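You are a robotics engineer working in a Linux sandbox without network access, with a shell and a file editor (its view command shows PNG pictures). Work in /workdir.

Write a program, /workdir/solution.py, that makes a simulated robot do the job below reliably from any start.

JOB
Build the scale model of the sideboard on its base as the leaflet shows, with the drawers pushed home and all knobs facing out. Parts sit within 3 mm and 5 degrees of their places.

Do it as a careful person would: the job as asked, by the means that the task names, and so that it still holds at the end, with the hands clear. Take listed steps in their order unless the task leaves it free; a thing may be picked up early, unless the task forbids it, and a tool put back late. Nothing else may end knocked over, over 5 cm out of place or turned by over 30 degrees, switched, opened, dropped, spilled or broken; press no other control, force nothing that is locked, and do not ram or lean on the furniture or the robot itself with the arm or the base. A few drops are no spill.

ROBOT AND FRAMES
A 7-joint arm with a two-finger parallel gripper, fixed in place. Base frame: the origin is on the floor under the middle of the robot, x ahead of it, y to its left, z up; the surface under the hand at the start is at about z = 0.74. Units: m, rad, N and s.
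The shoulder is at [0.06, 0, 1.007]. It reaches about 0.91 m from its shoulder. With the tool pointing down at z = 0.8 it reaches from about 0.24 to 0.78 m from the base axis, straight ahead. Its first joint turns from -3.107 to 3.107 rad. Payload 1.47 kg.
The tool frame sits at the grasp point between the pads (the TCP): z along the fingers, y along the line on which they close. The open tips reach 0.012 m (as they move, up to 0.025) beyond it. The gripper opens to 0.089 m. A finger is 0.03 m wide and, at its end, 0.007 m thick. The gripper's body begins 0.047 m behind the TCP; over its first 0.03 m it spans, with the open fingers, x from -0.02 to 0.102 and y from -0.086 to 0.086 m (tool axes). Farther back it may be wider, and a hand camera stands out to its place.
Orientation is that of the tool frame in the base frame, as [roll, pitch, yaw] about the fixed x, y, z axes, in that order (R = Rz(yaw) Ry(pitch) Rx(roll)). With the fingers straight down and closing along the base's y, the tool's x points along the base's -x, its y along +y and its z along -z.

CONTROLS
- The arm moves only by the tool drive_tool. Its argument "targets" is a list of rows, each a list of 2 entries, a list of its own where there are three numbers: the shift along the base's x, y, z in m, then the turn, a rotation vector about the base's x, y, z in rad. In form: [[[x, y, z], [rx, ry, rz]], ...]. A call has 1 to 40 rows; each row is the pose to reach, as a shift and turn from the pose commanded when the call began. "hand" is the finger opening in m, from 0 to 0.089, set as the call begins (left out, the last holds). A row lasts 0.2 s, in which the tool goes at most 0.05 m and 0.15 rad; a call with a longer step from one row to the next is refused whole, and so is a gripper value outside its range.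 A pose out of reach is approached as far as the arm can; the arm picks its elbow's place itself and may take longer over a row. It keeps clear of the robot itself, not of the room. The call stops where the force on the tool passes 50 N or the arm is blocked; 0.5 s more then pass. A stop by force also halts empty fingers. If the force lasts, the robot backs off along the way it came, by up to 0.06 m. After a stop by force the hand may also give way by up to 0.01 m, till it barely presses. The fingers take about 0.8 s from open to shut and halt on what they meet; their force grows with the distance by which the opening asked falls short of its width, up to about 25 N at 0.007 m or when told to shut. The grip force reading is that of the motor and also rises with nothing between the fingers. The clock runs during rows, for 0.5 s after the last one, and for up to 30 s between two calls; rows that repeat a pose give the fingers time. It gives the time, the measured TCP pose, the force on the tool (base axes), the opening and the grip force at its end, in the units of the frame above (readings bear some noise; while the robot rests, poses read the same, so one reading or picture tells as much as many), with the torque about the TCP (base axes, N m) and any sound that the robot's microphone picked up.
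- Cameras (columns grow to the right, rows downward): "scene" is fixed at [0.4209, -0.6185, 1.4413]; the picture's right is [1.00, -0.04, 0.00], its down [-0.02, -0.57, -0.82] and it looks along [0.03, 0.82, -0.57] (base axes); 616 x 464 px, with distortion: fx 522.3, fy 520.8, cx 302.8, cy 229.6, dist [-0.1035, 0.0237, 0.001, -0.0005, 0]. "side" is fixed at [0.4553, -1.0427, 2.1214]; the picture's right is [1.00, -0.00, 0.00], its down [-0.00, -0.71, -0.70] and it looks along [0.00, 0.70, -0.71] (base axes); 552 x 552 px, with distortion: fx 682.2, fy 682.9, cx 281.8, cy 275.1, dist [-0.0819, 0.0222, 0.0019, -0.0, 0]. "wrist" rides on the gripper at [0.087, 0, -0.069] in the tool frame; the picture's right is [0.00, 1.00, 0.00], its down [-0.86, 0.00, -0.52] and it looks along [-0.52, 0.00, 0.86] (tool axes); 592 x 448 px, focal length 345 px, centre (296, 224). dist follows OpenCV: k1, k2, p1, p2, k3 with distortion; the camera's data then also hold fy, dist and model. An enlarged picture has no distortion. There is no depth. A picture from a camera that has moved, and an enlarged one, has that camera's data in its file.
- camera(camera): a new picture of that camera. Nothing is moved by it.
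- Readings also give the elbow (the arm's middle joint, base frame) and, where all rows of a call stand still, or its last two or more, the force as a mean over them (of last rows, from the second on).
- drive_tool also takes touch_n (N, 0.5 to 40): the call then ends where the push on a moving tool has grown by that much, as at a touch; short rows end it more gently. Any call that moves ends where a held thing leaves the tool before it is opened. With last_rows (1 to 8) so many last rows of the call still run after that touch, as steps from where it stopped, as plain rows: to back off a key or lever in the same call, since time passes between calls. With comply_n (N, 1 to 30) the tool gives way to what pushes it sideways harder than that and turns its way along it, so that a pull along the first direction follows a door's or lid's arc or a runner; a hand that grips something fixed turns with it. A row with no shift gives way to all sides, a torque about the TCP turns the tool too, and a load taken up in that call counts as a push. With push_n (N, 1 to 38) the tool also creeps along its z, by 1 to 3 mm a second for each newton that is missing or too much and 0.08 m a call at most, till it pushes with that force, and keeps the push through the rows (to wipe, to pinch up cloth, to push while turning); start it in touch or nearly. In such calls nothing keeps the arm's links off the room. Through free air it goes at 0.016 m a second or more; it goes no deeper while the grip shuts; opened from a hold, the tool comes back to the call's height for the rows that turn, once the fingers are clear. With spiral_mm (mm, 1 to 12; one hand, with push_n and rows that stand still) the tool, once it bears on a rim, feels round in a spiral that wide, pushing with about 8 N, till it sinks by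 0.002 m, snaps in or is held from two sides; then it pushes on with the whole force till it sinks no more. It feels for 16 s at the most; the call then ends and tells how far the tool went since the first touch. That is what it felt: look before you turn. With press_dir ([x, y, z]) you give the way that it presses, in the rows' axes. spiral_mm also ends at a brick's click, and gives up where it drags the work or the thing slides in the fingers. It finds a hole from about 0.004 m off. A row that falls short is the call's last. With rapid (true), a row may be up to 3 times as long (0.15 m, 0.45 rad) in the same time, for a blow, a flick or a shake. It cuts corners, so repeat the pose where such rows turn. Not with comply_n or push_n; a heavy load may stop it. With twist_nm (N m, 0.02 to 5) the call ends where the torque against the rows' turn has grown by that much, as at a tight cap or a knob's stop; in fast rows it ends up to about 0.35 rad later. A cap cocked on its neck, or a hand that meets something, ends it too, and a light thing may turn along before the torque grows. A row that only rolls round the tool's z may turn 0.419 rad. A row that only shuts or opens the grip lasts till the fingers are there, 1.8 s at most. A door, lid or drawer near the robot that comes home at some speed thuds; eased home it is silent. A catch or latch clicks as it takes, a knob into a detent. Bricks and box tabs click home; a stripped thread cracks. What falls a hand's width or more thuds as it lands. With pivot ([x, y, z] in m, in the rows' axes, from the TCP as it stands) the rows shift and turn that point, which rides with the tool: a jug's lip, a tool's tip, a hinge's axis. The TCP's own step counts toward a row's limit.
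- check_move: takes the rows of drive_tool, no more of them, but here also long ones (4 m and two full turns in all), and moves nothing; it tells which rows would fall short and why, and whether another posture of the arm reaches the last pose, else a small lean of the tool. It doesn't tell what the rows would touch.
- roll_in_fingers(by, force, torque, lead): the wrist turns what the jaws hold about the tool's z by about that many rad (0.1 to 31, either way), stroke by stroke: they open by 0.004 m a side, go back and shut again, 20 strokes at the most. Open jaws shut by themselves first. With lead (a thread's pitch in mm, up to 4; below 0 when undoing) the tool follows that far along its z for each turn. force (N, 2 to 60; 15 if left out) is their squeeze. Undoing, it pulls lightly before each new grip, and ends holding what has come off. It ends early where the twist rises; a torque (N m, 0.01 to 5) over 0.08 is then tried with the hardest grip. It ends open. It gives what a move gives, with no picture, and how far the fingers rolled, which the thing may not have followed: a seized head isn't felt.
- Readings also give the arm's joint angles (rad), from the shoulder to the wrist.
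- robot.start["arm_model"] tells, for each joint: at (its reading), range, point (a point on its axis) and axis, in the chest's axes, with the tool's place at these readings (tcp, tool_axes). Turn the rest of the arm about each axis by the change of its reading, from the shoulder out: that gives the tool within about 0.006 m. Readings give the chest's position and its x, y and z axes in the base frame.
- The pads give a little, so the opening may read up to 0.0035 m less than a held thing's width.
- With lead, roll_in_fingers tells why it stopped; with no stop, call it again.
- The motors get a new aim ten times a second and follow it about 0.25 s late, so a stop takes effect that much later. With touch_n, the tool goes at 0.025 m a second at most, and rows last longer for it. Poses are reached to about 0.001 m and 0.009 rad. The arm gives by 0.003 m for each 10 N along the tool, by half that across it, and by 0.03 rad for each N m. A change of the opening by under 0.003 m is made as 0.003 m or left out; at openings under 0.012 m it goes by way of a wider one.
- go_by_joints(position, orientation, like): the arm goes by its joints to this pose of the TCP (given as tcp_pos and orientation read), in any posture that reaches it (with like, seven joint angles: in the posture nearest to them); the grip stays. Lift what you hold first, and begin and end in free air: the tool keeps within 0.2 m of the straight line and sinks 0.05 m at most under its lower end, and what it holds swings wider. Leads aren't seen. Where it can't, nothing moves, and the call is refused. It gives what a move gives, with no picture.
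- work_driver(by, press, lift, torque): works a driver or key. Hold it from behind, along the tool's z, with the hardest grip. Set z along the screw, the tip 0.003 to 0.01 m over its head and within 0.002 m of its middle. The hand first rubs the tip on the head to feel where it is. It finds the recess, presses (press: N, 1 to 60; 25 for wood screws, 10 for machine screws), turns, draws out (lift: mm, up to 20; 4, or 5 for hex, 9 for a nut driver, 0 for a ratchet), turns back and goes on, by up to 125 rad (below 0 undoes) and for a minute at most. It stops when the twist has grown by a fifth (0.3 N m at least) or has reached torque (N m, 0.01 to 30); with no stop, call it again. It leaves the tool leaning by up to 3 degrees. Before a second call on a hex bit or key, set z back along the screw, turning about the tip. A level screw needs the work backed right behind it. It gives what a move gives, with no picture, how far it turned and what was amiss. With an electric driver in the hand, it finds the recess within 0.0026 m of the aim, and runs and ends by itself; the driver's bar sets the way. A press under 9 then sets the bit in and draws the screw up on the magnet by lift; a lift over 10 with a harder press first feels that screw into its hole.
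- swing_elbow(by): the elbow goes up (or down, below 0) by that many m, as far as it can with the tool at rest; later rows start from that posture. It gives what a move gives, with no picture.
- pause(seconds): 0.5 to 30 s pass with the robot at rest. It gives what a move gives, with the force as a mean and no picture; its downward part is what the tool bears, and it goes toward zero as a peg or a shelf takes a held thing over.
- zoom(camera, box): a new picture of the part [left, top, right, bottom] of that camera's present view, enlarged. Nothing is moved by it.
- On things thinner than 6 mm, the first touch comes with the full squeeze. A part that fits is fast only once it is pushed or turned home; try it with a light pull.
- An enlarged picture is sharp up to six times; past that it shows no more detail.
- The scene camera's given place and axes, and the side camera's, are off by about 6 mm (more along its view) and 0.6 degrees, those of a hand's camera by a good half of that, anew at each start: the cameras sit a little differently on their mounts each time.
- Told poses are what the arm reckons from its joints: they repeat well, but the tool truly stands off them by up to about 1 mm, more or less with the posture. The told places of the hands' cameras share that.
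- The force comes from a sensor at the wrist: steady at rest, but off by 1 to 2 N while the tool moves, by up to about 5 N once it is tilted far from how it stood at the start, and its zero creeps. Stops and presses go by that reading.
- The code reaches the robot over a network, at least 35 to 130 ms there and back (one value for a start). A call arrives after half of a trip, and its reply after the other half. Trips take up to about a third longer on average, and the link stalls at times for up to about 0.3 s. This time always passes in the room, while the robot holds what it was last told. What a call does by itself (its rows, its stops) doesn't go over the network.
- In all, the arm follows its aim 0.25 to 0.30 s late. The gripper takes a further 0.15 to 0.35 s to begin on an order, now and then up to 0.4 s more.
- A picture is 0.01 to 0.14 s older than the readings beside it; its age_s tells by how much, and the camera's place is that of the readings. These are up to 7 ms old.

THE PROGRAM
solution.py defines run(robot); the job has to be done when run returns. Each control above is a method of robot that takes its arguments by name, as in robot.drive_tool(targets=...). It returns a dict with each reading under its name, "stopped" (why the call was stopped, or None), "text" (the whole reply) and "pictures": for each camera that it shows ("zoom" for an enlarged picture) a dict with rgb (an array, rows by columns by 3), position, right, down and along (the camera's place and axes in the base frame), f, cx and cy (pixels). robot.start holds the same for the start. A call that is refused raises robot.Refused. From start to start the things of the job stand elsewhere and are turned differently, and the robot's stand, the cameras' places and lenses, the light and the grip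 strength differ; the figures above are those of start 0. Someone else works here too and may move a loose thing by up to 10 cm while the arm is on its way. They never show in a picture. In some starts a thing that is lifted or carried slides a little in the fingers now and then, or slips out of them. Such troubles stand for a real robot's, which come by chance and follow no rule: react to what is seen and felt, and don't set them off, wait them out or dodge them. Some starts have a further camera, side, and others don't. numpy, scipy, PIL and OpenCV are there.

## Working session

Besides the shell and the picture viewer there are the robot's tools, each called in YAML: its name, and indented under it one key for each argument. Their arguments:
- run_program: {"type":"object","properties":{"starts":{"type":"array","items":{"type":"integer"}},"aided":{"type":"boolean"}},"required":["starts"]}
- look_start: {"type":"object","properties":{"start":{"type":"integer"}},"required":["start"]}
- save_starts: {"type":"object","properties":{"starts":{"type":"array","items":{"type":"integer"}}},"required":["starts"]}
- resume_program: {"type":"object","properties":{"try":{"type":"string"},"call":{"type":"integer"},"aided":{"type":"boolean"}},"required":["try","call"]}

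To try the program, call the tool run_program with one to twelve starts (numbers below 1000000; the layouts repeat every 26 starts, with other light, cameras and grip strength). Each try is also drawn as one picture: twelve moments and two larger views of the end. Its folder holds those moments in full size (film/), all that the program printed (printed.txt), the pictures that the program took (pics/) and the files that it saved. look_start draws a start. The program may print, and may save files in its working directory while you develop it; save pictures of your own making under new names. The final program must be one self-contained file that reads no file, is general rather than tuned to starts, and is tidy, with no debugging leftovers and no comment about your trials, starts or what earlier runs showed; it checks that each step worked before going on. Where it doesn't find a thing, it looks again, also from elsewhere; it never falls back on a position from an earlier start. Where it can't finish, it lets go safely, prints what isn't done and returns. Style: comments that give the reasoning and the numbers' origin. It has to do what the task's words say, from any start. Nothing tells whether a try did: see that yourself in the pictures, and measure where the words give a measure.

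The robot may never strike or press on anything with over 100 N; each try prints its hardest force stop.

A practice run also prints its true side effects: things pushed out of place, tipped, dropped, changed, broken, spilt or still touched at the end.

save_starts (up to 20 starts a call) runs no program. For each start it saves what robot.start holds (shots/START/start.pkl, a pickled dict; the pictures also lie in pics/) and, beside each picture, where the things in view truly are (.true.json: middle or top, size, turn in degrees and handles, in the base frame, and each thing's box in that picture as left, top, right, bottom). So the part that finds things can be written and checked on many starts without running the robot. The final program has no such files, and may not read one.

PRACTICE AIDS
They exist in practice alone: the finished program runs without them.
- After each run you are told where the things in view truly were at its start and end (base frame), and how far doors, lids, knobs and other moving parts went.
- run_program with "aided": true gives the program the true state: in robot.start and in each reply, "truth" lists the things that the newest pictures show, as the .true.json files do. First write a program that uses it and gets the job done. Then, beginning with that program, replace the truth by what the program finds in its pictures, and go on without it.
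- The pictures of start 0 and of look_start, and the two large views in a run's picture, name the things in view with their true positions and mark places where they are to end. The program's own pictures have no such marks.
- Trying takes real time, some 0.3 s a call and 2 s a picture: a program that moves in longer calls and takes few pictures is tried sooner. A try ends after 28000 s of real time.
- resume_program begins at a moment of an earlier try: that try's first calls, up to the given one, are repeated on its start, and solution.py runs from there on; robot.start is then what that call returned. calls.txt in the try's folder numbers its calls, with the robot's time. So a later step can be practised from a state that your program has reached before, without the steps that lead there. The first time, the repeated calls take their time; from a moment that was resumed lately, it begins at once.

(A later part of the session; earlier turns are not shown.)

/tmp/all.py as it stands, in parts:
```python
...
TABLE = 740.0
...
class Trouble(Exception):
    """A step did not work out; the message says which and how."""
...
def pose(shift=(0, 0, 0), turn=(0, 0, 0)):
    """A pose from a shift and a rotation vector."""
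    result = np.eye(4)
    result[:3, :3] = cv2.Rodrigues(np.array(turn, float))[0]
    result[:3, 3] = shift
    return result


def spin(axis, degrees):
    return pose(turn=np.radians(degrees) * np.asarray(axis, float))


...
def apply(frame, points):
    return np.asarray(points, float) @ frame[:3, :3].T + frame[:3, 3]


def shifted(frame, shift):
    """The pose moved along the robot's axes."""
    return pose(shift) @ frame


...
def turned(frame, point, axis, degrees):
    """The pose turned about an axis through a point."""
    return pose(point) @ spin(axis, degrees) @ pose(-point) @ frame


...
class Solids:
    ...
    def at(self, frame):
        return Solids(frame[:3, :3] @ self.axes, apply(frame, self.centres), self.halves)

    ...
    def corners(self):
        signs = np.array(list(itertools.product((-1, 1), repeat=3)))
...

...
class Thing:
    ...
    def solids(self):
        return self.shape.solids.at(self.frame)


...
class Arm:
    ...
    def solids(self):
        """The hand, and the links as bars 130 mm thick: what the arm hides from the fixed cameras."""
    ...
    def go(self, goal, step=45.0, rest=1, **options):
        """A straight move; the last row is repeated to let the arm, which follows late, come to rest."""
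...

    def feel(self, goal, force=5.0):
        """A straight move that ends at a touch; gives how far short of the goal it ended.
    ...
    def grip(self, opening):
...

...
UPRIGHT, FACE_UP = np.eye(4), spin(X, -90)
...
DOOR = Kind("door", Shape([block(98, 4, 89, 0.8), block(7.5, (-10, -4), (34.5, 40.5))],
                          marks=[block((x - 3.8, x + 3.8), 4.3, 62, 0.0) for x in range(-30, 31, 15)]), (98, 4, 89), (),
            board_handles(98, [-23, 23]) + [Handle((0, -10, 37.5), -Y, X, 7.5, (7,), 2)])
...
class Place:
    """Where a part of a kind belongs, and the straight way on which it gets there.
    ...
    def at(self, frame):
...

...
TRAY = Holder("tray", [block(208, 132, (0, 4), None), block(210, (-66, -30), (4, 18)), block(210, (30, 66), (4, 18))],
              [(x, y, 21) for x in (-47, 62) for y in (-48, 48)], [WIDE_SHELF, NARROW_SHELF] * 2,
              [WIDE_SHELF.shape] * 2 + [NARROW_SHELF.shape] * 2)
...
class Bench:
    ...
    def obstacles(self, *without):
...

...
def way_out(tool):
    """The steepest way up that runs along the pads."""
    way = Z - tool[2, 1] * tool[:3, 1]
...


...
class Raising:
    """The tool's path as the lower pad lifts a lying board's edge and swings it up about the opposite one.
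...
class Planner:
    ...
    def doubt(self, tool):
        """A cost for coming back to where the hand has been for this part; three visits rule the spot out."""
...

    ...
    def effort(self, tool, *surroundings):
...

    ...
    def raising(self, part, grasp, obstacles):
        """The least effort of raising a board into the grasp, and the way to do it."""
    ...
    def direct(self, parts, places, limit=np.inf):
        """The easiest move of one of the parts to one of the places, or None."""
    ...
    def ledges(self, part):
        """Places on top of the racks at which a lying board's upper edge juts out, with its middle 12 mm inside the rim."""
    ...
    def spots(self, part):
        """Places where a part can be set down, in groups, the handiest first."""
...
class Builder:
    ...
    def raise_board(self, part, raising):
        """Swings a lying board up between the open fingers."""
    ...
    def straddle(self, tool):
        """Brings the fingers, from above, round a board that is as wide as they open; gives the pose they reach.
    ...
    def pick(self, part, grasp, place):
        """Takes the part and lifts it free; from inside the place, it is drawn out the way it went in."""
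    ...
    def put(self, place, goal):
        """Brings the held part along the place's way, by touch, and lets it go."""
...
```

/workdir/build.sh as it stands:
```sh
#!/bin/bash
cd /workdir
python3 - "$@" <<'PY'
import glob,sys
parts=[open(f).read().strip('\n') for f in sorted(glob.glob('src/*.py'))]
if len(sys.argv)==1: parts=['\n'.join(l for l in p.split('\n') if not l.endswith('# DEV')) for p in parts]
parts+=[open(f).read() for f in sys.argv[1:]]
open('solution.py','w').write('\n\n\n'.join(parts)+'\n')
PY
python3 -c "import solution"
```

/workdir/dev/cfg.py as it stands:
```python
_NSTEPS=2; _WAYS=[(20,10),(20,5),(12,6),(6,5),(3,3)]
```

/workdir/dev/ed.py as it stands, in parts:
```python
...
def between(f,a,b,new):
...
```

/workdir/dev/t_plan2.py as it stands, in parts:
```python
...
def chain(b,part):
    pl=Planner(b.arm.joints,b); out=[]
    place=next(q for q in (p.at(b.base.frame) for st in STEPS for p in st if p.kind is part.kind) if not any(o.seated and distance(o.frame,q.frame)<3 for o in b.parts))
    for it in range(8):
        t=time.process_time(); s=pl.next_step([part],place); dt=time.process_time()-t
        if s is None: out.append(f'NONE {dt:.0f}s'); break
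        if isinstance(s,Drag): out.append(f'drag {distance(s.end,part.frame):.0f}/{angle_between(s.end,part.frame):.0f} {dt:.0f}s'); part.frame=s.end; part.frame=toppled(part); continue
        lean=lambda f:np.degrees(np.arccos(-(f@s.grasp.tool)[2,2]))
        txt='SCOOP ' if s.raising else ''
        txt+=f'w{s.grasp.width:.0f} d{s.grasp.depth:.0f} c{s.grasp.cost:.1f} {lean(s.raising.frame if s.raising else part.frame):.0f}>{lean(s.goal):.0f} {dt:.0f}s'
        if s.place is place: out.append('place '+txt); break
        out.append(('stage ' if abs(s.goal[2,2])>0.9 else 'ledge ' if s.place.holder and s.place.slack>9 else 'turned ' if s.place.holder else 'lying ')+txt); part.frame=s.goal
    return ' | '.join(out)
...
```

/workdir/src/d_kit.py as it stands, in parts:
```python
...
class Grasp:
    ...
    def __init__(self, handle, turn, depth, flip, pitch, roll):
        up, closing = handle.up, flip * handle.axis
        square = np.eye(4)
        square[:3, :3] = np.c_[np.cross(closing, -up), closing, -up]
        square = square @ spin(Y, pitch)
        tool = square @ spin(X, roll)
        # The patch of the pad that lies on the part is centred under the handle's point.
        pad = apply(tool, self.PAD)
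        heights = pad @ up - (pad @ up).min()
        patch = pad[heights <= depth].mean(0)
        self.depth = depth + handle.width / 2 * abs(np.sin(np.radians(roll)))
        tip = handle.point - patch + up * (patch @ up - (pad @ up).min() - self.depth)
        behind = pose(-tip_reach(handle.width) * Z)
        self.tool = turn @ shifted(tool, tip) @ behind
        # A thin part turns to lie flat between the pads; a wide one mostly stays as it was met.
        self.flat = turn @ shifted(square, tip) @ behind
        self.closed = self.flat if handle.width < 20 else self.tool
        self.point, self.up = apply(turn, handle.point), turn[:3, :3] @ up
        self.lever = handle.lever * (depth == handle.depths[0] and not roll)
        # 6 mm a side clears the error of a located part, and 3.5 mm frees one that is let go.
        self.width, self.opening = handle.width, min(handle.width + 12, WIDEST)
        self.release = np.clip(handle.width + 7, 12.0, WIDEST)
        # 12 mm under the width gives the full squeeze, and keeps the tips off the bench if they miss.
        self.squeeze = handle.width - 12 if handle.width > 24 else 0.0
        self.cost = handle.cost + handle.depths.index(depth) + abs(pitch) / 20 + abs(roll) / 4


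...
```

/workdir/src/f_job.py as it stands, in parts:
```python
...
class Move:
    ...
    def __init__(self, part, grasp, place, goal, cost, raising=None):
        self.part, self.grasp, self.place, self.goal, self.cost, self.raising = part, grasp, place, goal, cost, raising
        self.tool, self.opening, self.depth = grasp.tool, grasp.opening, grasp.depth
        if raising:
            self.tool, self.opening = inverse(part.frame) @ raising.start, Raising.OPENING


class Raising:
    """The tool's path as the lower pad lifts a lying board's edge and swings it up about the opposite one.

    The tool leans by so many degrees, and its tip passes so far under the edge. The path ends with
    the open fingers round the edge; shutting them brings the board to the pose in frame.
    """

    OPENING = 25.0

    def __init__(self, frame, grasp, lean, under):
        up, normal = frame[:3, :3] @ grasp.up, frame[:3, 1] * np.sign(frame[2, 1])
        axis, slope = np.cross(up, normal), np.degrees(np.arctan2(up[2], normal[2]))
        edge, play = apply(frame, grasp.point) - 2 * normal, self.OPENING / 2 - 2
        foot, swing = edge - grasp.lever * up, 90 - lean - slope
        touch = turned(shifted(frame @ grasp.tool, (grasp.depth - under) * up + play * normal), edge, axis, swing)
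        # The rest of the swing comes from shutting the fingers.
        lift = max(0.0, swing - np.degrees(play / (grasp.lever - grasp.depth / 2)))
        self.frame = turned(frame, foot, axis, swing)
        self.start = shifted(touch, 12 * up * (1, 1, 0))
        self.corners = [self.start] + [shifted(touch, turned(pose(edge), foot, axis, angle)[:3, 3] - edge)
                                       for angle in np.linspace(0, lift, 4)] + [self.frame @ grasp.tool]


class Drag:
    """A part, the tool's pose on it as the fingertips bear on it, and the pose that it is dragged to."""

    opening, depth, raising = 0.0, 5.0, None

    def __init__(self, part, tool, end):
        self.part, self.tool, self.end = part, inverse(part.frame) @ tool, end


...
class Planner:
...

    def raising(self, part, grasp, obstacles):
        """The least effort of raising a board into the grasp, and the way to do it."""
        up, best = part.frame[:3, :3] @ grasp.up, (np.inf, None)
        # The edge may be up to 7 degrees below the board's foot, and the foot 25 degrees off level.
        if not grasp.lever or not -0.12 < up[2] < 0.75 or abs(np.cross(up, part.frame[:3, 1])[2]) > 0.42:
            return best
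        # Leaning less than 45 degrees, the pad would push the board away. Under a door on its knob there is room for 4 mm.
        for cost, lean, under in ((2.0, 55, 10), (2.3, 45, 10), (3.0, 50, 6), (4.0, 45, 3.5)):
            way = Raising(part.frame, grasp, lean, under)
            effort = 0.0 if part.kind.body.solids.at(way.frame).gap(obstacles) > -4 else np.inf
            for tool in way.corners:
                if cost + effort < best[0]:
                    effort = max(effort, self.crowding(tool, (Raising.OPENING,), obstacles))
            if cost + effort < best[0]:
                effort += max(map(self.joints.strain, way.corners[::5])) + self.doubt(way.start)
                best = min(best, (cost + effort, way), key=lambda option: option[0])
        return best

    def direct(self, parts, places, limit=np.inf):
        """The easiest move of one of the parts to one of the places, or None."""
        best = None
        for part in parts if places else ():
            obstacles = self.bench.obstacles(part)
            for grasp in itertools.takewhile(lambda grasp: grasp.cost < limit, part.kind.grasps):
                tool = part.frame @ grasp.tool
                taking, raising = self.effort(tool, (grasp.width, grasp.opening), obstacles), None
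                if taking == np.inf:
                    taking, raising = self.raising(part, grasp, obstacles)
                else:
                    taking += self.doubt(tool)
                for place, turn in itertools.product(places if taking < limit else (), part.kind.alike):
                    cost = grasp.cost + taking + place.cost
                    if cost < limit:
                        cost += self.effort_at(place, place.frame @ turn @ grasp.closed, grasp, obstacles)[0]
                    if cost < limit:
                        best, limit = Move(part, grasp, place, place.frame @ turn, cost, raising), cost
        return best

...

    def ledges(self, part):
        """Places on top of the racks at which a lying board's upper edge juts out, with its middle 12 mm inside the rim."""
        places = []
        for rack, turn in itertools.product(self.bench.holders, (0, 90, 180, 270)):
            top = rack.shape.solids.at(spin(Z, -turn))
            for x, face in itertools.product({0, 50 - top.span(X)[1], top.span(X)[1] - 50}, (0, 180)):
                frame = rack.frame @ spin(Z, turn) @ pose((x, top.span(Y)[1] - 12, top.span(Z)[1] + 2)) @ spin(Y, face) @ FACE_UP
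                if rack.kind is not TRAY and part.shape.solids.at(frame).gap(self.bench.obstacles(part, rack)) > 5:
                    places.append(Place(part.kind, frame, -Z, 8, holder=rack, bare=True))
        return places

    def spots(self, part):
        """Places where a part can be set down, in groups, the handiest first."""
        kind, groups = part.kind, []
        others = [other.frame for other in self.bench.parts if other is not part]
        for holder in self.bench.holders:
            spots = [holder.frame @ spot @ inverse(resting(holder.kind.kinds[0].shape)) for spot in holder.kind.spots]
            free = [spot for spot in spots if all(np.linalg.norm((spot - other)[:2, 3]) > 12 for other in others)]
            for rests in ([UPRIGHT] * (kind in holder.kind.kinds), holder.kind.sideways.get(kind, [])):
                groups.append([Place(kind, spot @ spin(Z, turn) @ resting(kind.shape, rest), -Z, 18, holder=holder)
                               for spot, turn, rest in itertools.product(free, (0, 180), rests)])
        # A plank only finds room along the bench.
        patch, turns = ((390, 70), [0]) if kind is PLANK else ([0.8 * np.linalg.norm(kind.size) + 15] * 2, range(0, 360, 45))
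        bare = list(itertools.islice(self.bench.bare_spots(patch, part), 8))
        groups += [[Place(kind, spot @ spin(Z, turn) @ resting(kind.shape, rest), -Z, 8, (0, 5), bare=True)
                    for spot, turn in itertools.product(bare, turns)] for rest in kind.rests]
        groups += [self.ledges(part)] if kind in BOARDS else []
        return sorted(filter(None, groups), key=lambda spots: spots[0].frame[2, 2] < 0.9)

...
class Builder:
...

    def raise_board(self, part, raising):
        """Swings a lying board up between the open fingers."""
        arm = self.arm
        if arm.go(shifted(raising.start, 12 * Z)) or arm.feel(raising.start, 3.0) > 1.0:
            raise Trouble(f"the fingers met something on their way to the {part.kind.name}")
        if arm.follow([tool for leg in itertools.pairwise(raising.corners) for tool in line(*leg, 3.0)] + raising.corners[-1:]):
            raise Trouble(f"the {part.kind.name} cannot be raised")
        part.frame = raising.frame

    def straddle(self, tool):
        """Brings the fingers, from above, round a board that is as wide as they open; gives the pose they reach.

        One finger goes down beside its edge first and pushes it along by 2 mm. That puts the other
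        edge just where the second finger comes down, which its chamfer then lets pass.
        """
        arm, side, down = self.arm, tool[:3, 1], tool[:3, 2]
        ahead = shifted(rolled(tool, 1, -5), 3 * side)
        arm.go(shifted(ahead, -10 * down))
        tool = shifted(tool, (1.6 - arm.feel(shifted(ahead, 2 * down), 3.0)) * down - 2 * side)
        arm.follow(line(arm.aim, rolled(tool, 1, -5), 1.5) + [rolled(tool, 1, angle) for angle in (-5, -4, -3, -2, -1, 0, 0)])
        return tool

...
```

```bash
cd /workdir && cat > /tmp/e.py <<'E'
from dev.ed import *
between(F,'class Raising:','class Drag:','''class Raising:
    """How a lying board is taken by an edge that has room under it, with the tool steeper than the board by a swing.

    Shutting the fingers clamps it between the upper tip and the lower pad, whose tip is so far under the
    edge. As the tool goes on to the end, the board swings up about its opposite edge into the pose in frame.
    """

    def __init__(self, frame, grasp, swing, under):
        up, normal = frame[:3, :3] @ grasp.up, frame[:3, 1] * np.sign(frame[2, 1])
        axis, edge = np.cross(up, normal), apply(frame, grasp.point) - 2 * normal
        gap = (under * np.sin(np.radians(swing)) + 4) / np.cos(np.radians(swing))
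        self.start = turned(shifted(frame @ grasp.tool, (grasp.depth - under) * up + gap / 2 * normal), edge, axis, swing)
        self.frame = turned(frame, edge - grasp.lever * up, axis, swing)
        self.opening, self.end = gap + 7, self.frame @ grasp.tool


''')
sub(F,'Raising.OPENING\n\n\nclass Raising','raising.opening\n\n\nclass Raising')
between(F,'    def raising(','    def direct(','''    def raising(self, part, grasp, obstacles):
        """The least effort of raising a board into the grasp, and the way to do it."""
        up, best = part.frame[:3, :3] @ grasp.up, (np.inf, None)
        # The edge may be up to 7 degrees below the opposite one, and 30 degrees off level.
        if (not grasp.lever or not -0.12 < up[2] < 0.95 or abs(np.cross(up, part.frame[:3, 1])[2]) > 0.5
                or apply(part.frame, grasp.point)[2] < TABLE + 9):
            return best
        # The clamp holds up to twice the pads' angle of friction, about 65 degrees. It draws the board in a little.
        for (cost, swing), share in itertools.product(((1.5, 20), (1.8, 35), (2.3, 48), (3.3, 58)), (0.75, 0.5)):
            way = Raising(part.frame, grasp, swing, share * grasp.depth)
            cost += 3 * (0.75 - share) + self.doubt(way.start)
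            for tool, opening in ((way.start, way.opening), (way.end, grasp.width)):
                if cost < best[0]:
                    cost += self.effort(tool, (opening,), obstacles)
            if cost < best[0] and part.kind.body.solids.at(way.frame).gap(obstacles) > -4:
                best = cost, way
        return best

''')
between(F,'    def raise_board(','    def straddle(','''    def raise_board(self, part, raising):
        """Clamps the edge of a lying board and swings it up."""
        arm, start = self.arm, raising.start
        arm.grip(raising.opening)
        if arm.go(shifted(start, 20 * way_out(start))) or arm.feel(start) > 1.5:
            raise Trouble(f"the fingers met something on their way to the {part.kind.name}")
        arm.grip(0.0)
        if arm.go(raising.end, 5.0):
            raise Trouble(f"the {part.kind.name} cannot be raised")
        part.frame = raising.frame

''')
between(F,'    def ledges(','    def spots(','''    def ledges(self, part):
        """Places on top of the racks at which a lying board's upper edge juts out by 22 mm."""
        places, racks = [], [holder for holder in self.bench.holders if holder.kind is not TRAY]
        for rack, turn in itertools.product(racks, (0, 90, 180, 270)):
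            x, y, z = rack.shape.solids.at(spin(Z, turn)).corners().max((0, 1))
            for along, face in itertools.product((0, 50 - x, x - 50) if x > y else (0,), (0, 180)[:1 + (part.kind is DOOR)]):
                frame = rack.frame @ spin(Z, turn) @ pose((along, y - 22.5, z + 2)) @ spin(Y, face) @ FACE_UP
                if part.shape.solids.at(frame).gap(self.bench.obstacles(part, rack)) > 5:
                    places.append(Place(part.kind, frame, -Z, 8, holder=rack, bare=True))
        return places

''')
sub(D,'handle.lever * (depth == handle.depths[0] and not roll)','handle.lever * (not roll)')
E
PYTHONPATH=. python3 /tmp/e.py; sed -i "s/_trace(Builder,'raise_board'.*/_trace(Builder,'raise_board',lambda s,p,r:'tilt %.0f z %.0f swing %.0f open %.0f lean %.0f tool %s'%(np.degrees(np.arccos(min(1,abs(p.frame[2,1])))),p.frame[2,3],angle_between(r.frame,p.frame),r.opening,np.degrees(np.arccos(-r.start[2,2])),np.round(s.arm.joints.polar(r.start))))/" dev/hook.py; sed -i "s/txt='SCOOP ' if s.raising else ''/txt='SCOOP%.0f '%angle_between(s.raising.frame,part.frame) if s.raising else ''/; s/np.arccos(-(f@s.grasp.tool)\[2,2\])/np.arccos(min(1,-(f@s.grasp.tool)[2,2]))/" dev/t_plan2.py; ./build.sh; time dev/py -m dev.t_case $(cat dev/cases.txt)
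```

```text
030_start54:0 narrow backboard z742 up [ 0.  1. -0.]: ledge w89 d3 c4.0 0>0 11s | place SCOOP48 w4 d16 c0.0 42>0 0s
030_start55:4 door z757 up [0.  1.  0.1]: place SCOOP48 w4 d6 c1.4 37>8 1s
030_start55:6 door z754 up [-0.    1.    0.06]: NONE 27s
030_start57:2 narrow backboard z757 up [-0.01 -0.95  0.32]: stage SCOOP48 w4 d16 c3.5 39>60 2s | place w4 d16 c0.0 0>0 0s
030_start58:0 wide backboard z742 up [-0. -1. -0.]: NONE 6s
030_start58:3 narrow backboard z782 up [-0.   -1.    0.07]: place SCOOP35 w4 d16 c0.4 51>8 0s
030_start59:1 narrow backboard z758 up [-0.4   0.92  0.06]: NONE 7s
030_start59:2 narrow backboard z742 up [-0.  1.  0.]: drag 30/0 7s | ledge w68 d3 c3.0 0>0 7s | place SCOOP35 w4 d16 c0.0 55>0 0s
031_start35:4 narrow backboard z742 up [-0.  1.  0.]: NONE 5s
031_start64:0 narrow backboard z757 up [-0.43 -0.9   0.01]: turned SCOOP35 w4 d16 c2.0 30>0 4s | place w4 d16 c3.5 30>60 0s
035_start114:0 narrow backboard z742 up [-0.  1. -0.]: ledge w68 d3 c3.0 0>0 8s | place SCOOP48 w4 d16 c0.0 42>0 0s
038_start135:0 wide backboard z805 up [ 0.   -0.23 -0.97]: place w4 d6 c1.0 13>0 0s
038_start135:1 narrow backboard z764 up [0.31 0.95 0.02]: stage SCOOP48 w4 d16 c2.2 45>45 1s | place w4 d16 c0.0 0>0 0s
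038_start135:3 narrow backboard z763 up [ 0.31  0.95 -0.  ]: stage SCOOP48 w4 d16 c2.2 44>45 2s | place w4 d16 c0.0 0>0 0s
038_start136:0 wide backboard z759 up [ 0.   -0.93  0.37]: place SCOOP58 w4 d6 c1.0 10>0 0s
038_start136:2 wide backboard z742 up [-0. -1. -0.]: drag 30/0 8s | ledge w89 d3 c4.0 0>0 6s | place SCOOP48 w4 d16 c0.0 42>0 0s
038_start136:7 narrow backboard z768 up [-0. -1. -0.]: place SCOOP58 w4 d16 c0.9 36>18 1s
038_start137:0 wide backboard z756 up [ 0.   -0.95  0.32]: NONE 6s
038_start137:1 wide backboard z756 up [-0.   -0.95  0.31]: NONE 6s
038_start137:3 narrow backboard z778 up [ 0.   -0.56  0.83]: stage w4 d16 c4.2 54>45 1s | place w4 d16 c0.0 0>0 0s
038_start138:3 door z768 up [-0. -1. -0.]: ledge w8 d7 c2.0 0>0 22s | place SCOOP35 w4 d16 c0.0 55>0 0s
038_start138:5 door z742 up [ 0. -1. -0.]: stage w8 d7 c3.5 30>60 0s | place w4 d16 c0.0 0>0 0s
038_start138:11 door z747 up [-0.01  0.99  0.1 ]: place SCOOP58 w4 d6 c3.2 50>45 0s
038_start138:13 door z747 up [0.   0.99 0.11]: place SCOOP48 w4 d6 c1.0 36>0 0s
038_start140:2 narrow backboard z753 up [ 0.01 -0.97 -0.24]: place SCOOP58 w4 d16 c0.4 19>8 1s
038_start140:3 narrow backboard z768 up [-0.  1.  0.]: drag 120/0 12s | ledge w68 d3 c3.0 0>0 9s | place SCOOP48 w4 d16 c0.0 42>0 0s
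038_start140:6 narrow backboard z762 up [ 0.19 -0.93 -0.3 ]: place SCOOP58 w4 d6 c1.4 14>8 1s
real	1m24.316s
user	2m44.252s
sys	0m0.535s
```

```bash
cd /workdir && echo "_SEED=1; _NSTEPS=2; _MODES=['flat']; _TIMES=dict(wide=2,narrow=1,door=1)" > dev/cfg.py; ./build.sh dev/hook.py dev/state_blob.py dev/resume.py dev/cfg.py dev/lay.py; cat > dev/c.sh <<'E'
#!/bin/bash
# digest of a lay run
grep -E "^fill call|^Trying|^Stopped|^Leaving|search_near|^raise_board|^drag call|^shove|seated|DROP|^pick|^put|^set_down" /workdir/runs/$1/log.txt | sed -E 's/fill call ([0-9]+) t=([0-9]+) cpu=[0-9]+: ===== ([a-z ]+) lens.*/\n[\1] \3:/; s/search_near pics \[([0-9]+),[^]]*\] (\w+) \(([^|]*)\|.*/\2 \3/; s/^pick call ([0-9]+).* cost [0-9.]+ (w [0-9]+ d [0-9]+).*/pick@\1 \2/; s/^put call [^(]*\(([-0-9]+)[^ ]* ([-0-9]+)[^ ]* ([-0-9]+).*/put(\1 \2 \3)/; s/^(drag|set_down|raise_board|shove) call ([0-9]+)[^:]*:/\1@\2/; s/Trying again: dropped ([0-9]+)./#\1/; s/Trying again/TRY/; s/ tool \[.*//; s/ seated: .*/seat/; s/DROP/\n  DROP/; s/ backboard//; s/  +/ /g' | tr '\n' '~' | sed 's/~~/\n/g; s/~/;/g' | cut -c1-${2:-600}; echo
E
chmod +x dev/c.sh
```

```text
(no output)
```

resume_program:
  try: "036_start133"
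  call: 278

```text
start 133: the program ran to its end; ended at 2462 s after 941 calls; force stops 0; side effects: none; picture: runs/047_start133/film.png
truly, at the start (base frame, m): model end middle [0.366, 0.269, 0.8], turned -88.0 degrees; model divider middle [0.365, 0.314, 0.8], turned -88.0 degrees; model divider middle [0.367, 0.222, 0.8], turned -88.0 degrees; model divider middle [0.37, 0.13, 0.8], turned -88.0 degrees; model end middle [0.369, 0.176, 0.8], turned 92.0 degrees; wide model shelf middle [0.554, 0.325, 0.761], turned -113.0 degrees; wide model backboard middle [0.448, -0.39, 0.793], turned -90.0 degrees; narrow model shelf middle [0.511, 0.225, 0.761], turned -113.0 degrees; narrow model backboard middle [0.372, -0.39, 0.793], turned -90.0 degrees; narrow model shelf middle [0.6, 0.188, 0.761], turned -113.0 degrees; narrow model backboard middle [0.41, -0.39, 0.793], turned -90.0 degrees; wide model shelf middle [0.642, 0.288, 0.761], turned -113.0 degrees; wide model backboard middle [0.486, -0.391, 0.793], turned -90.0 degrees; model drawer middle [0.59, -0.358, 0.76], turned 113.0 degrees; model drawer middle [0.442, -0.566, 0.76], turned 73.0 degrees; model drawer middle [0.678, -0.521, 0.76], turned 150.0 degrees
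truly, at the end (base frame, m): model end middle [0.485, 0.072, 0.817], turned -90.0 degrees; model divider middle [0.485, -0.172, 0.817], turned -90.0 degrees; model divider middle [0.485, -0.1, 0.817], turned -90.0 degrees; model divider middle [0.485, -0.028, 0.817], turned -90.0 degrees; model end middle [0.485, -0.272, 0.817], turned 90.0 degrees; wide model shelf middle [0.485, 0.023, 0.817], turned -90.0 degrees; wide model backboard middle [0.52, 0.023, 0.817], turned -90.0 degrees; narrow model shelf middle [0.485, -0.064, 0.817], turned -90.0 degrees; narrow model backboard middle [0.52, -0.064, 0.817], turned 90.0 degrees; narrow model shelf middle [0.485, -0.136, 0.817], turned -90.0 degrees; narrow model backboard middle [0.52, -0.136, 0.817], turned -90.0 degrees; wide model shelf middle [0.486, -0.223, 0.817], turned -90.0 degrees; wide model backboard middle [0.52, -0.223, 0.817], turned 90.0 degrees; model drawer middle [0.59, -0.358, 0.76], turned 113.0 degrees; model drawer middle [0.442, -0.566, 0.76], turned 73.0 degrees; model drawer middle [0.678, -0.521, 0.76], turned 150.0 degrees
The sideboard is built.
end t=2462 cpu=650
```

```bash
cd /workdir && wc -l src/*.py && cat dev/c.sh && dev/c.sh 047_start133 260 | head -150
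```

```text
   260 src/a_geom.py
   384 src/b_vision.py
   291 src/c_arm.py
   242 src/d_kit.py
   383 src/e_bench.py
   713 src/f_job.py
  2273 total
#!/bin/bash
# digest of a lay run
grep -E "^fill call|^Trying|^Stopped|^Leaving|search_near|^raise_board|^drag call|^shove|seated|DROP|^pick|^put|^set_down" /workdir/runs/$1/log.txt | sed -E 's/fill call ([0-9]+) t=([0-9]+) cpu=[0-9]+: ===== ([a-z ]+) lens.*/\n[\1] \3:/; s/search_near pics \[([0-9]+),[^]]*\] (\w+) \(([^|]*)\|.*/\2 \3/; s/^pick call ([0-9]+).* cost [0-9.]+ (w [0-9]+ d [0-9]+).*/pick@\1 \2/; s/^put call [^(]*\(([-0-9]+)[^ ]* ([-0-9]+)[^ ]* ([-0-9]+).*/put(\1 \2 \3)/; s/^(drag|set_down|raise_board|shove) call ([0-9]+)[^:]*:/\1@\2/; s/Trying again: dropped ([0-9]+)./#\1/; s/Trying again/TRY/; s/ tool \[.*//; s/ seated: .*/seat/; s/DROP/\n  DROP/; s/ backboard//; s/  +/ /g' | tr '\n' '~' | sed 's/~~/\n/g; s/~/;/g' | cut -c1-${2:-600}; echo
;[4] wide:;pick@7 w 4 d 16
 DROP wide flat;#1; True 321.9 -587.5 742.0 ;pick@41 w 89 d 3;put(-410 -119 -5);raise_board@66 tilt 0 z 768 swing 35 open 20 lean 55;pick@71 w 4 d 16
 DROP wide flat;#2; True 613.3 -110.6 742.0 ;pick@102 w 89 d 3;TRY: the fingers did not close on the wide.; True 613.8 -110.2 742.0 ;pick@136 w 89 d 3;put(-410 -119 -5);raise_board@161 tilt 0 z 767 swing 35 open 20 lean 55;pick@166 w 4 d 16;put(-123 35 44); se
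[194] wide:;pick@198 w 4 d 16
 DROP wide flat;#3; True 615.5 64.0 742.0 ;drag@232 wide by [-22. 22. -0.] turn 0;drag@239 wide by [ -1. -30. 0.] turn 2;pick@247 w 89 d 3;TRY: the fingers did not close on the wide.; True 595.1 69.5 742.0 ;pick@282 w 89 d 3;put(-410 -119 -5);raise_board@307 t
 DROP wide flat;#4; True 626.5 27.5 742.0 ;drag@344 wide by [-30. 0. 0.] turn 0;pick@350 w 89 d 3;put(-410 -119 -5);raise_board@375 tilt 0 z 767 swing 35 open 20 lean 55;pick@380 w 4 d 16;put(123 35 44); seat; seat; seat
[408] narrow:;pick@410 w 4 d 16
 DROP narrow flat;#5; True 615.0 -250.3 742.0 ;pick@444 w 68 d 3;put(-410 -119 -5);TRY: the narrow has slid too far in the fingers.;set_down@456 ;put(148 130 -30); True 615.1 -249.5 742.0 ;pick@486 w 68 d 3;put(-410 -119 -5);TRY: the narrow has slid too far in
[586] narrow:;pick@588 w 4 d 16
 DROP narrow flat;#6; True 635.9 -91.6 742.0 ;pick@621 w 68 d 3;put(-410 -119 -5);TRY: the narrow has slid too far in the fingers.;set_down@632 ;put(-9 151 -29); True 636.1 -92.0 742.0 ;pick@661 w 68 d 3;put(-410 -119 -5);TRY: the narrow has slid too far in th
[772] door:;pick@775 w 4 d 16
 DROP door flat;#7; True 627.3 -236.1 742.0 ;pick@809 w 8 d 7;put(289 -189 20);pick@827 w 4 d 16;put(-123 -35 44); seat; seat; seat
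[858] door:;pick@860 w 4 d 16
 DROP door flat;#8; True 627.4 -174.9 746.5 ;raise_board@893 tilt 6 z 747 swing 48 open 16 lean 36;pick@898 w 4 d 6;put(123 -35 44); seat; seat; seat;
```

```bash
cd /workdir && sed -n 1,360p src/f_job.py
```

```text
# ---------------------------------------------------------------------------- planning

def way_out(tool):
    """The steepest way up that runs along the pads."""
    way = Z - tool[2, 1] * tool[:3, 1]
    return way / np.linalg.norm(way)


def rolled(tool, side, degrees):
    """The wide open hand turned about the fingertip on one side, so that the other one goes down."""
    return turned(tool, apply(tool, (0, side * WIDEST / 2, tip_reach(WIDEST))), tool[:3, 0], -side * degrees)


class Move:
    """A part, the grasp on it, and the pose in which it is to be let go at a place."""

    def __init__(self, part, grasp, place, goal, cost, raising=None):
        self.part, self.grasp, self.place, self.goal, self.cost, self.raising = part, grasp, place, goal, cost, raising
        self.tool, self.opening, self.depth = grasp.tool, grasp.opening, grasp.depth
        if raising:
            self.tool, self.opening = inverse(part.frame) @ raising.start, raising.opening


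class Raising:
    """How a lying board is taken by an edge that has room under it, with the tool steeper than the board by a swing.

    Shutting the fingers clamps it between the upper tip and the lower pad, whose tip is so far under the
    edge. As the tool goes on to the end, the board swings up about its opposite edge into the pose in frame.
    """

    def __init__(self, frame, grasp, swing, under):
        up, normal = frame[:3, :3] @ grasp.up, frame[:3, 1] * np.sign(frame[2, 1])
        axis, edge = np.cross(up, normal), apply(frame, grasp.point) - 2 * normal
        gap = (under * np.sin(np.radians(swing)) + 4) / np.cos(np.radians(swing))
        self.start = turned(shifted(frame @ grasp.tool, (grasp.depth - under) * up + gap / 2 * normal), edge, axis, swing)
        self.frame = turned(frame, edge - grasp.lever * up, axis, swing)
        self.opening, self.end = gap + 7, self.frame @ grasp.tool


class Drag:
    """A part, the tool's pose on it as the fingertips bear on it, and the pose that it is dragged to."""

    opening, depth, raising = 0.0, 5.0, None

    def __init__(self, part, tool, end):
        self.part, self.tool, self.end = part, inverse(part.frame) @ tool, end


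def toppled(part):
    """The part's pose once nothing props it up: on the bench, on the face that is lowest now."""
    # A door that lies on its knob stays as it is.
    if part.solids().span(Z)[0] < TABLE + 1 and part.solids().span(Z)[1] < TABLE + 16 and part.kind is DOOR:
        return part.frame
    ups = np.r_[part.frame[:3, :3].T, -part.frame[:3, :3].T]
    up = ups[np.argmax(ups[:, 2] / np.tile(part.kind.size, 2))]
    turn = pose(turn=Rotation.align_vectors([Z], [up])[0].as_rotvec()) @ pose(turn=turn_of(part.frame))
    return pose(part.frame[:3, 3] * (1, 1, 0)) @ resting(part.kind.body, turn)


@contextlib.contextmanager
def supposing(part, frame):
    """Lets the planner see the part at another pose for a while."""
    kept, part.frame = part.frame, frame
    try:
        yield
    finally:
        part.frame = kept


class Planner:
    """Works out, without moving, how the hand can bring a part to its place."""

    def __init__(self, joints, bench):
        self.joints, self.bench, self.tried = joints, bench, []

    def doubt(self, tool):
        """A cost for coming back to where the hand has been for this part; three visits rule the spot out."""
        visits = sum(np.exp(-(distance(tool, other) / 30) ** 2 - (angle_between(tool, other) / 20) ** 2) for other in self.tried)
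        return visits if visits < 2.2 else np.inf

    def crowding(self, tool, openings, obstacles, way=-Z, stroke=0.0):
        """0 if the hand is free to come to this pose along the way and to leave it upwards; it grows as room gets short."""
        # Leaning by more than about 65 degrees, the wrist would come down to the bench.
        if tool[2, 2] > -0.4 or min(map(self.joints.spare_reach, (tool, shifted(tool, -way * (stroke + 20))))) < 2:
            return np.inf
        body, least = sum((fingers(opening) for opening in openings), HAND_BODY), 5.0
        for shift in (0 * Z, 10 * way_out(tool), 25 * way_out(tool), -way * stroke / 2):
            least = body.at(shifted(tool, shift)).gap(obstacles, least)
            if least < 0.6:
                return np.inf
        return 0.3 * max(0.0, 3 - least) if self.joints.forearm(tool).gap(obstacles, 10.0) > 5 else np.inf

    def effort(self, tool, *surroundings):
        crowding = self.crowding(tool, *surroundings)
        return crowding if crowding == np.inf else crowding + self.joints.strain(tool)

    def effort_at(self, place, tool, grasp, obstacles):
        """The least effort of delivering to the place, and how far short of it the part is let go."""
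        for short in place.shorts:
            effort = self.effort(shifted(tool, -short * place.way), (grasp.width, grasp.release), obstacles,
                                 place.way, place.stroke - short)
            if effort < np.inf:
                break
        return effort, short

    def raising(self, part, grasp, obstacles):
        """The least effort of raising a board into the grasp, and the way to do it."""
        up, best = part.frame[:3, :3] @ grasp.up, (np.inf, None)
        # The edge may be up to 7 degrees below the opposite one, and 30 degrees off level.
        if (not grasp.lever or not -0.12 < up[2] < 0.95 or abs(np.cross(up, part.frame[:3, 1])[2]) > 0.5
                or apply(part.frame, grasp.point)[2] < TABLE + 9):
            return best
        # The clamp holds up to twice the pads' angle of friction, about 65 degrees. It draws the board in a little.
        for (cost, swing), share in itertools.product(((1.5, 20), (1.8, 35), (2.3, 48), (3.3, 58)), (0.75, 0.5)):
            way = Raising(part.frame, grasp, swing, share * grasp.depth)
            cost += 3 * (0.75 - share) + self.doubt(way.start)
            for tool, opening in ((way.start, way.opening), (way.end, grasp.width)):
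                if cost < best[0]:
                    cost += self.effort(tool, (opening,), obstacles)
            if cost < best[0] and part.kind.body.solids.at(way.frame).gap(obstacles) > -4:
                best = cost, way
        return best

    def direct(self, parts, places, limit=np.inf):
        """The easiest move of one of the parts to one of the places, or None."""
        best = None
        for part in parts if places else ():
            obstacles = self.bench.obstacles(part)
            for grasp in itertools.takewhile(lambda grasp: grasp.cost < limit, part.kind.grasps):
                tool = part.frame @ grasp.tool
                taking, raising = self.effort(tool, (grasp.width, grasp.opening), obstacles), None
                if taking == np.inf:
                    taking, raising = self.raising(part, grasp, obstacles)
                else:
                    taking += self.doubt(tool)
                for place, turn in itertools.product(places if taking < limit else (), part.kind.alike):
                    cost = grasp.cost + taking + place.cost
                    if cost < limit:
                        cost += self.effort_at(place, place.frame @ turn @ grasp.closed, grasp, obstacles)[0]
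                    if cost < limit:
                        best, limit = Move(part, grasp, place, place.frame @ turn, cost, raising), cost
        return best

    def cost_from(self, part, frame, places, limit):
        """What it would cost to move the part on to one of the places if it lay at this pose."""
        with supposing(part, frame):
            move = self.direct([part], places, limit)
        return move.cost if move else np.inf

    def ledges(self, part):
        """Places on top of the racks at which a lying board's upper edge juts out by 22 mm."""
        places, racks = [], [holder for holder in self.bench.holders if holder.kind is not TRAY]
        for rack, turn in itertools.product(racks, (0, 90, 180, 270)):
            x, y, z = rack.shape.solids.at(spin(Z, turn)).corners().max((0, 1))
            for along, face in itertools.product((0, 50 - x, x - 50) if x > y else (0,), (0, 180)[:1 + (part.kind is DOOR)]):
                frame = rack.frame @ spin(Z, turn) @ pose((along, y - 22.5, z + 2)) @ spin(Y, face) @ FACE_UP
                if part.shape.solids.at(frame).gap(self.bench.obstacles(part, rack)) > 5:
                    places.append(Place(part.kind, frame, -Z, 8, holder=rack, bare=True))
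        return places

    def spots(self, part):
        """Places where a part can be set down, in groups, the handiest first."""
        kind, groups = part.kind, []
        others = [other.frame for other in self.bench.parts if other is not part]
        for holder in self.bench.holders:
            spots = [holder.frame @ spot @ inverse(resting(holder.kind.kinds[0].shape)) for spot in holder.kind.spots]
            free = [spot for spot in spots if all(np.linalg.norm((spot - other)[:2, 3]) > 12 for other in others)]
            for rests in ([UPRIGHT] * (kind in holder.kind.kinds), holder.kind.sideways.get(kind, [])):
                groups.append([Place(kind, spot @ spin(Z, turn) @ resting(kind.shape, rest), -Z, 18, holder=holder)
                               for spot, turn, rest in itertools.product(free, (0, 180), rests)])
        # A plank only finds room along the bench.
        patch, turns = ((390, 70), [0]) if kind is PLANK else ([0.8 * np.linalg.norm(kind.size) + 15] * 2, range(0, 360, 45))
        bare = list(itertools.islice(self.bench.bare_spots(patch, part), 8))
        groups += [[Place(kind, spot @ spin(Z, turn) @ resting(kind.shape, rest), -Z, 8, (0, 5), bare=True)
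                    for spot, turn in itertools.product(bare, turns)] for rest in kind.rests]
        groups += [self.ledges(part)] if kind in BOARDS else []
        return sorted(filter(None, groups), key=lambda spots: spots[0].frame[2, 2] < 0.9)

    def stages(self, part, place):
        """Those of the spots from which the part can get on to the place, by way of the handier ones if need be."""
        goals = [place]
        for spots in self.spots(part):
            for spot in spots:
                spot.cost = 1 + self.cost_from(part, spot.frame, goals, 3.0 if spot.frame[2, 2] > 0.9 else 20.0)
            stages = [spot for spot in spots if spot.cost < np.inf]
            goals += stages
            yield stages

    def way_down(self, part, grasp, held, place):
        """The stage at which a part that is held so is best set down, and its pose there; or None."""
        obstacles = self.bench.obstacles(part)
        for stages in self.stages(part, place):
            options = [(stage, stage.frame @ turn) for stage in stages for turn in part.kind.alike]
            costs = [stage.cost + self.effort_at(stage, goal @ inverse(held), grasp, obstacles)[0] for stage, goal in options]
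            if min(costs, default=np.inf) < np.inf:
                return options[np.argmin(costs)]
        return None

    def drag_to(self, part, shift):
        """The straight drag by this shift, or None if something is in the way."""
        others, end = solids_of(self.bench.things(part)), shifted(part.frame, shift)
        room = min(part.solids().gap(others) - 1.0, 4.0)
        free = part.shape.solids.at(shifted(toppled(part), shift)).gap(others) > 0 and self.bench.inside(end[:3, 3]) > 25
        if free and all(part.shape.solids.at(frame).gap(others, 5.0) > room for frame in line(part.frame, end, 10.0)):
            # Where the hand cannot get at its middle, it is pulled by a point 6 mm inside its leading edge.
            to_edge = shift / np.abs(2 * shift @ part.frame[:3, :3] / part.kind.size).max()
            for ahead in (0 * Z, to_edge - 6 * shift / np.linalg.norm(shift)):
                tool = self.press_on(part, part.frame[:3, 3] + ahead, -Z, [pose(share * shift) for share in (0.25, 0.5, 0.75, 1)])
                if tool is not None:
                    return Drag(part, tool, end)
        return None

    def drag(self, parts, places):
        """The best drag of one of the parts to where it can go straight to one of the places, or None."""
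        ways, best, limit = [(self.bench.base.frame @ spin(Z, angle))[:3, 0] for angle in range(-90, 270, 45)], None, 20.0
        for length, part, way in itertools.product((30, 45, 65, 90, 120, 160), parts, ways):
            cost = length / 25
            drag = cost < limit and self.drag_to(part, length * way)
            if drag:
                # It must also do if the part lags 10 mm behind the fingers.
                cost += self.cost_from(part, shifted(toppled(part), (length - 10) * way), places, limit - cost)
                best, limit = (drag, cost) if cost < limit else (best, limit)
        return best

    def press_on(self, part, point, way, changes):
        """The easiest pose in which the shut fingertips, coming along the way towards the point, meet
        the part, and from which the hand is free to make the changes of pose; or None."""
        obstacles, best, limit = self.bench.obstacles(part).grown(1.5), None, np.inf
        for lean, turn, axis in itertools.product((0, -15, 15, -30, 30, -45, 45), (0, 90, 180, 270, 45, 135, 225, 315), (X, Y)):
            cost = abs(lean) / 20 + (axis is Y) + turn % 90 / 45
            if cost >= limit:
                continue
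            tool = spin(Z, heading(part.frame[:3, 0]) + turn) @ spin(X, 180) @ spin(axis, lean)
            corners = fingers(0.0).at(tool).corners().reshape(-1, 3)
            tip = corners[corners[:, 2] < corners[:, 2].min() + 0.5].mean(0)
            tool = touching(shifted(tool, point - tip), way, part.solids())
            cost += self.doubt(tool)
            for change in [np.eye(4), *changes]:
                if cost < limit:
                    cost += self.effort(change @ tool, (0.0,), obstacles)
            if cost < limit:
                best, limit = tool, cost
        return best

    def next_step(self, parts, place):
        """A move to the place, or else a move or a drag that leads towards one; None if there is none.

        The hand turns a part by a quarter turn at most, so one that has fallen over may take several moves.
        """
        goals, step = [place], self.direct(parts, [place])
        for stages in self.stages(parts[0], place) if step is None else ():
            goals += stages
            step = self.direct(parts, stages)
            if step:
                break
        return step or self.drag(parts, goals)


# ---------------------------------------------------------------------------- the job

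class Builder:
    """Picks parts up and puts them in their places."""

    def __init__(self, arm, bench):
        self.arm, self.bench, self.planner = arm, bench, Planner(arm.joints, bench)
        # The part in the hand, the grasp on it, its pose in the tool frame and where it came from.
        self.part = self.grasp = self.held = self.origin = None

    def loaded(self):
        """Whether something keeps the fingers from closing as far as they were told to."""
        return self.part is not None and self.arm.opening > self.grasp.squeeze + 1.5

    def holding(self):
        """Whether the fingers have the part where they were meant to have it."""
        return self.loaded() and abs(self.arm.opening - self.grasp.width) < 2.0

    # ------------------------------------------------------------------------ seeing

    def look_round(self, part, place, frame):
        """Views of the part, at about this pose, and its place; also the hand's error against the place.

        The arm's own idea of its pose is off by up to 1 mm, differently in each posture, and the
        fixed cameras' by as much. So each view is first shifted to agree with the things round
        the place. The fixed cameras matter: the hand's camera sees a pinched board edge on.
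        """
        points = (part.shape.solids.at(frame) + part.shape.solids.at(place.frame)).corners()
        guides = [place.holder] if place.holder else [self.bench.base] + [
            wall for wall in self.bench.parts if wall.seated and wall.kind in (END, DIVIDER)]
        guide = Shape.joined([(thing.shape, inverse(place.frame) @ thing.frame) for thing in guides])
        blockers = self.bench.obstacles(part, *guides) + part.shape.solids.at(frame)
        views, errors = [self.arm.look(points)] + self.bench.watch(points), []
        for view in views:
            fit = refine([view], guide, place.frame, leeway(1, 1, 0.3, 0.03, 0.03, 0.15), blockers)
            if place.holder and fit.score < 0.8:
                # A holder is loose, and gives way by some mm when a board is raised against it.
                moved = locate([view], guide, place.frame, leeway(10, 10, 0, 0, 0, 4), leeway(2, 2, 0.3, 0.03, 0.03, 1), blockers)
                fit = moved if moved.score > fit.score + 0.1 else fit
            errors.append(place.frame @ inverse(fit.frame) if fit.score > 0.6 else np.eye(4))
            view.told = errors[-1] @ view.told
        views[0].robot = views[0].robot.at(errors[0])
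        return views, errors[0]

    def other_way(self, views, part, fit):
        """The turn by which a part that has fallen is another way round than in the fit, and the better fit; or Nones.

        What tells its ways round apart may have been hidden while it lay. Chance gives a wrong way up to 10 more evidence.
        """
        best, lead = (None, None), max(fit.evidence, 20) + 12
        for turn in part.kind.mistakes() if part.strayed else ():
            other = refine(views, part.shape, fit.frame @ turn, leeway(3, 3, 3, 2, 2, 2), self.bench.obstacles(part),
                           reaches=(5, 2, 1, 0.6))
            if other.evidence > lead and angle_between(part.kind.nearest(turn, UPRIGHT), UPRIGHT) > 1:
                best, lead = (turn, other), other.evidence
        return best

    def look_in_hand(self, place):
        """Measures how the part sits between the pads; gives the shift of the place, as the arm reckons."""
        part = self.part
        if not self.holding():
            raise Trouble(f"the {part.kind.name} has slipped in the fingers")
        views, error = self.look_round(part, place, self.arm.at @ self.held)
        tool, others = error @ self.arm.at, self.bench.obstacles(part)
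        pivot = tool @ pose((tip_reach(self.grasp.width) - self.grasp.depth / 2) * Z)
        spread = leeway(1.0, 0.7, 1.0, 0.7, 1.0, 0.7)
        fit = refine(views, part.shape, tool @ self.held, spread, others, pivot)
        # Flat between the pads, it can only slide along them and turn about their normal; pinched at a slant, it may skew.
        flat = inverse(self.grasp.flat)
        searches = [(self.held, leeway(10, 0, 10, 0, 15, 0), 1.0), (self.held, leeway(6, 0, 6, 12, 8, 8), 2.0),
                    (flat, leeway(10, 0, 10, 0, 15, 0), 1.0), (flat, leeway(26, 0, 26, 0, 60, 0), 2.0)]
        for held, spans, step in searches:
            if spans is searches[0][1] or fit.score < 0.7:
                slid = locate(views, part.shape, tool @ held, spans, step * spread, others, pivot, step)
                # A wide search finds a few edges by chance, at a pose in which the others are hidden.
                fit = slid if slid.score > fit.score + 0.03 * step ** 2 and (step == 1.0 or slid.evidence > 12) else fit
        turn, other = self.other_way(views, part, fit)
        if other:
            self.held, self.origin.frame = inverse(tool) @ other.frame, self.origin.frame @ turn
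            raise Trouble(f"the {part.kind.name} is another way round than it seemed")
        if fit.score < 0.55:
            raise Trouble(f"the {part.kind.name} does not sit in the hand as it should")
        self.held = inverse(tool) @ fit.frame
        return inverse(error)

    def come_over(self, step):
        """Goes over the step's part and measures it from there; gives whether it lies as was planned for."""
        arm, part, before = self.arm, step.part, step.part.frame
        tool = before @ step.tool
        hover = arm.joints.within_reach(shifted(tool, (step.depth + 35) * way_out(tool)))
        stations = [hover]
        if part.kind is PLANK and abs(before[2, 0]) < 0.5:
            # Its ends are out of sight from the middle.
            stations.insert(0, arm.joints.within_reach(shifted(hover, 150 * hover[:3, 0] * (1, 1, 0) + 70 * Z)))
        views = []
        for station in stations:
            arm.travel(station, self.bench.obstacles(), opening=step.opening)
            views.append(arm.look(part.solids().corners()))
        # One view tells height and tilt less well than they are known, so at first these are held.
        fit = Fit(before)
        for span, turn, slack, grid in ((6, 4, 1, 1.0), (6, 4, 3, 1.0), (20, 15, 2, 2.0)):
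            if fit.score < 0.8:
```

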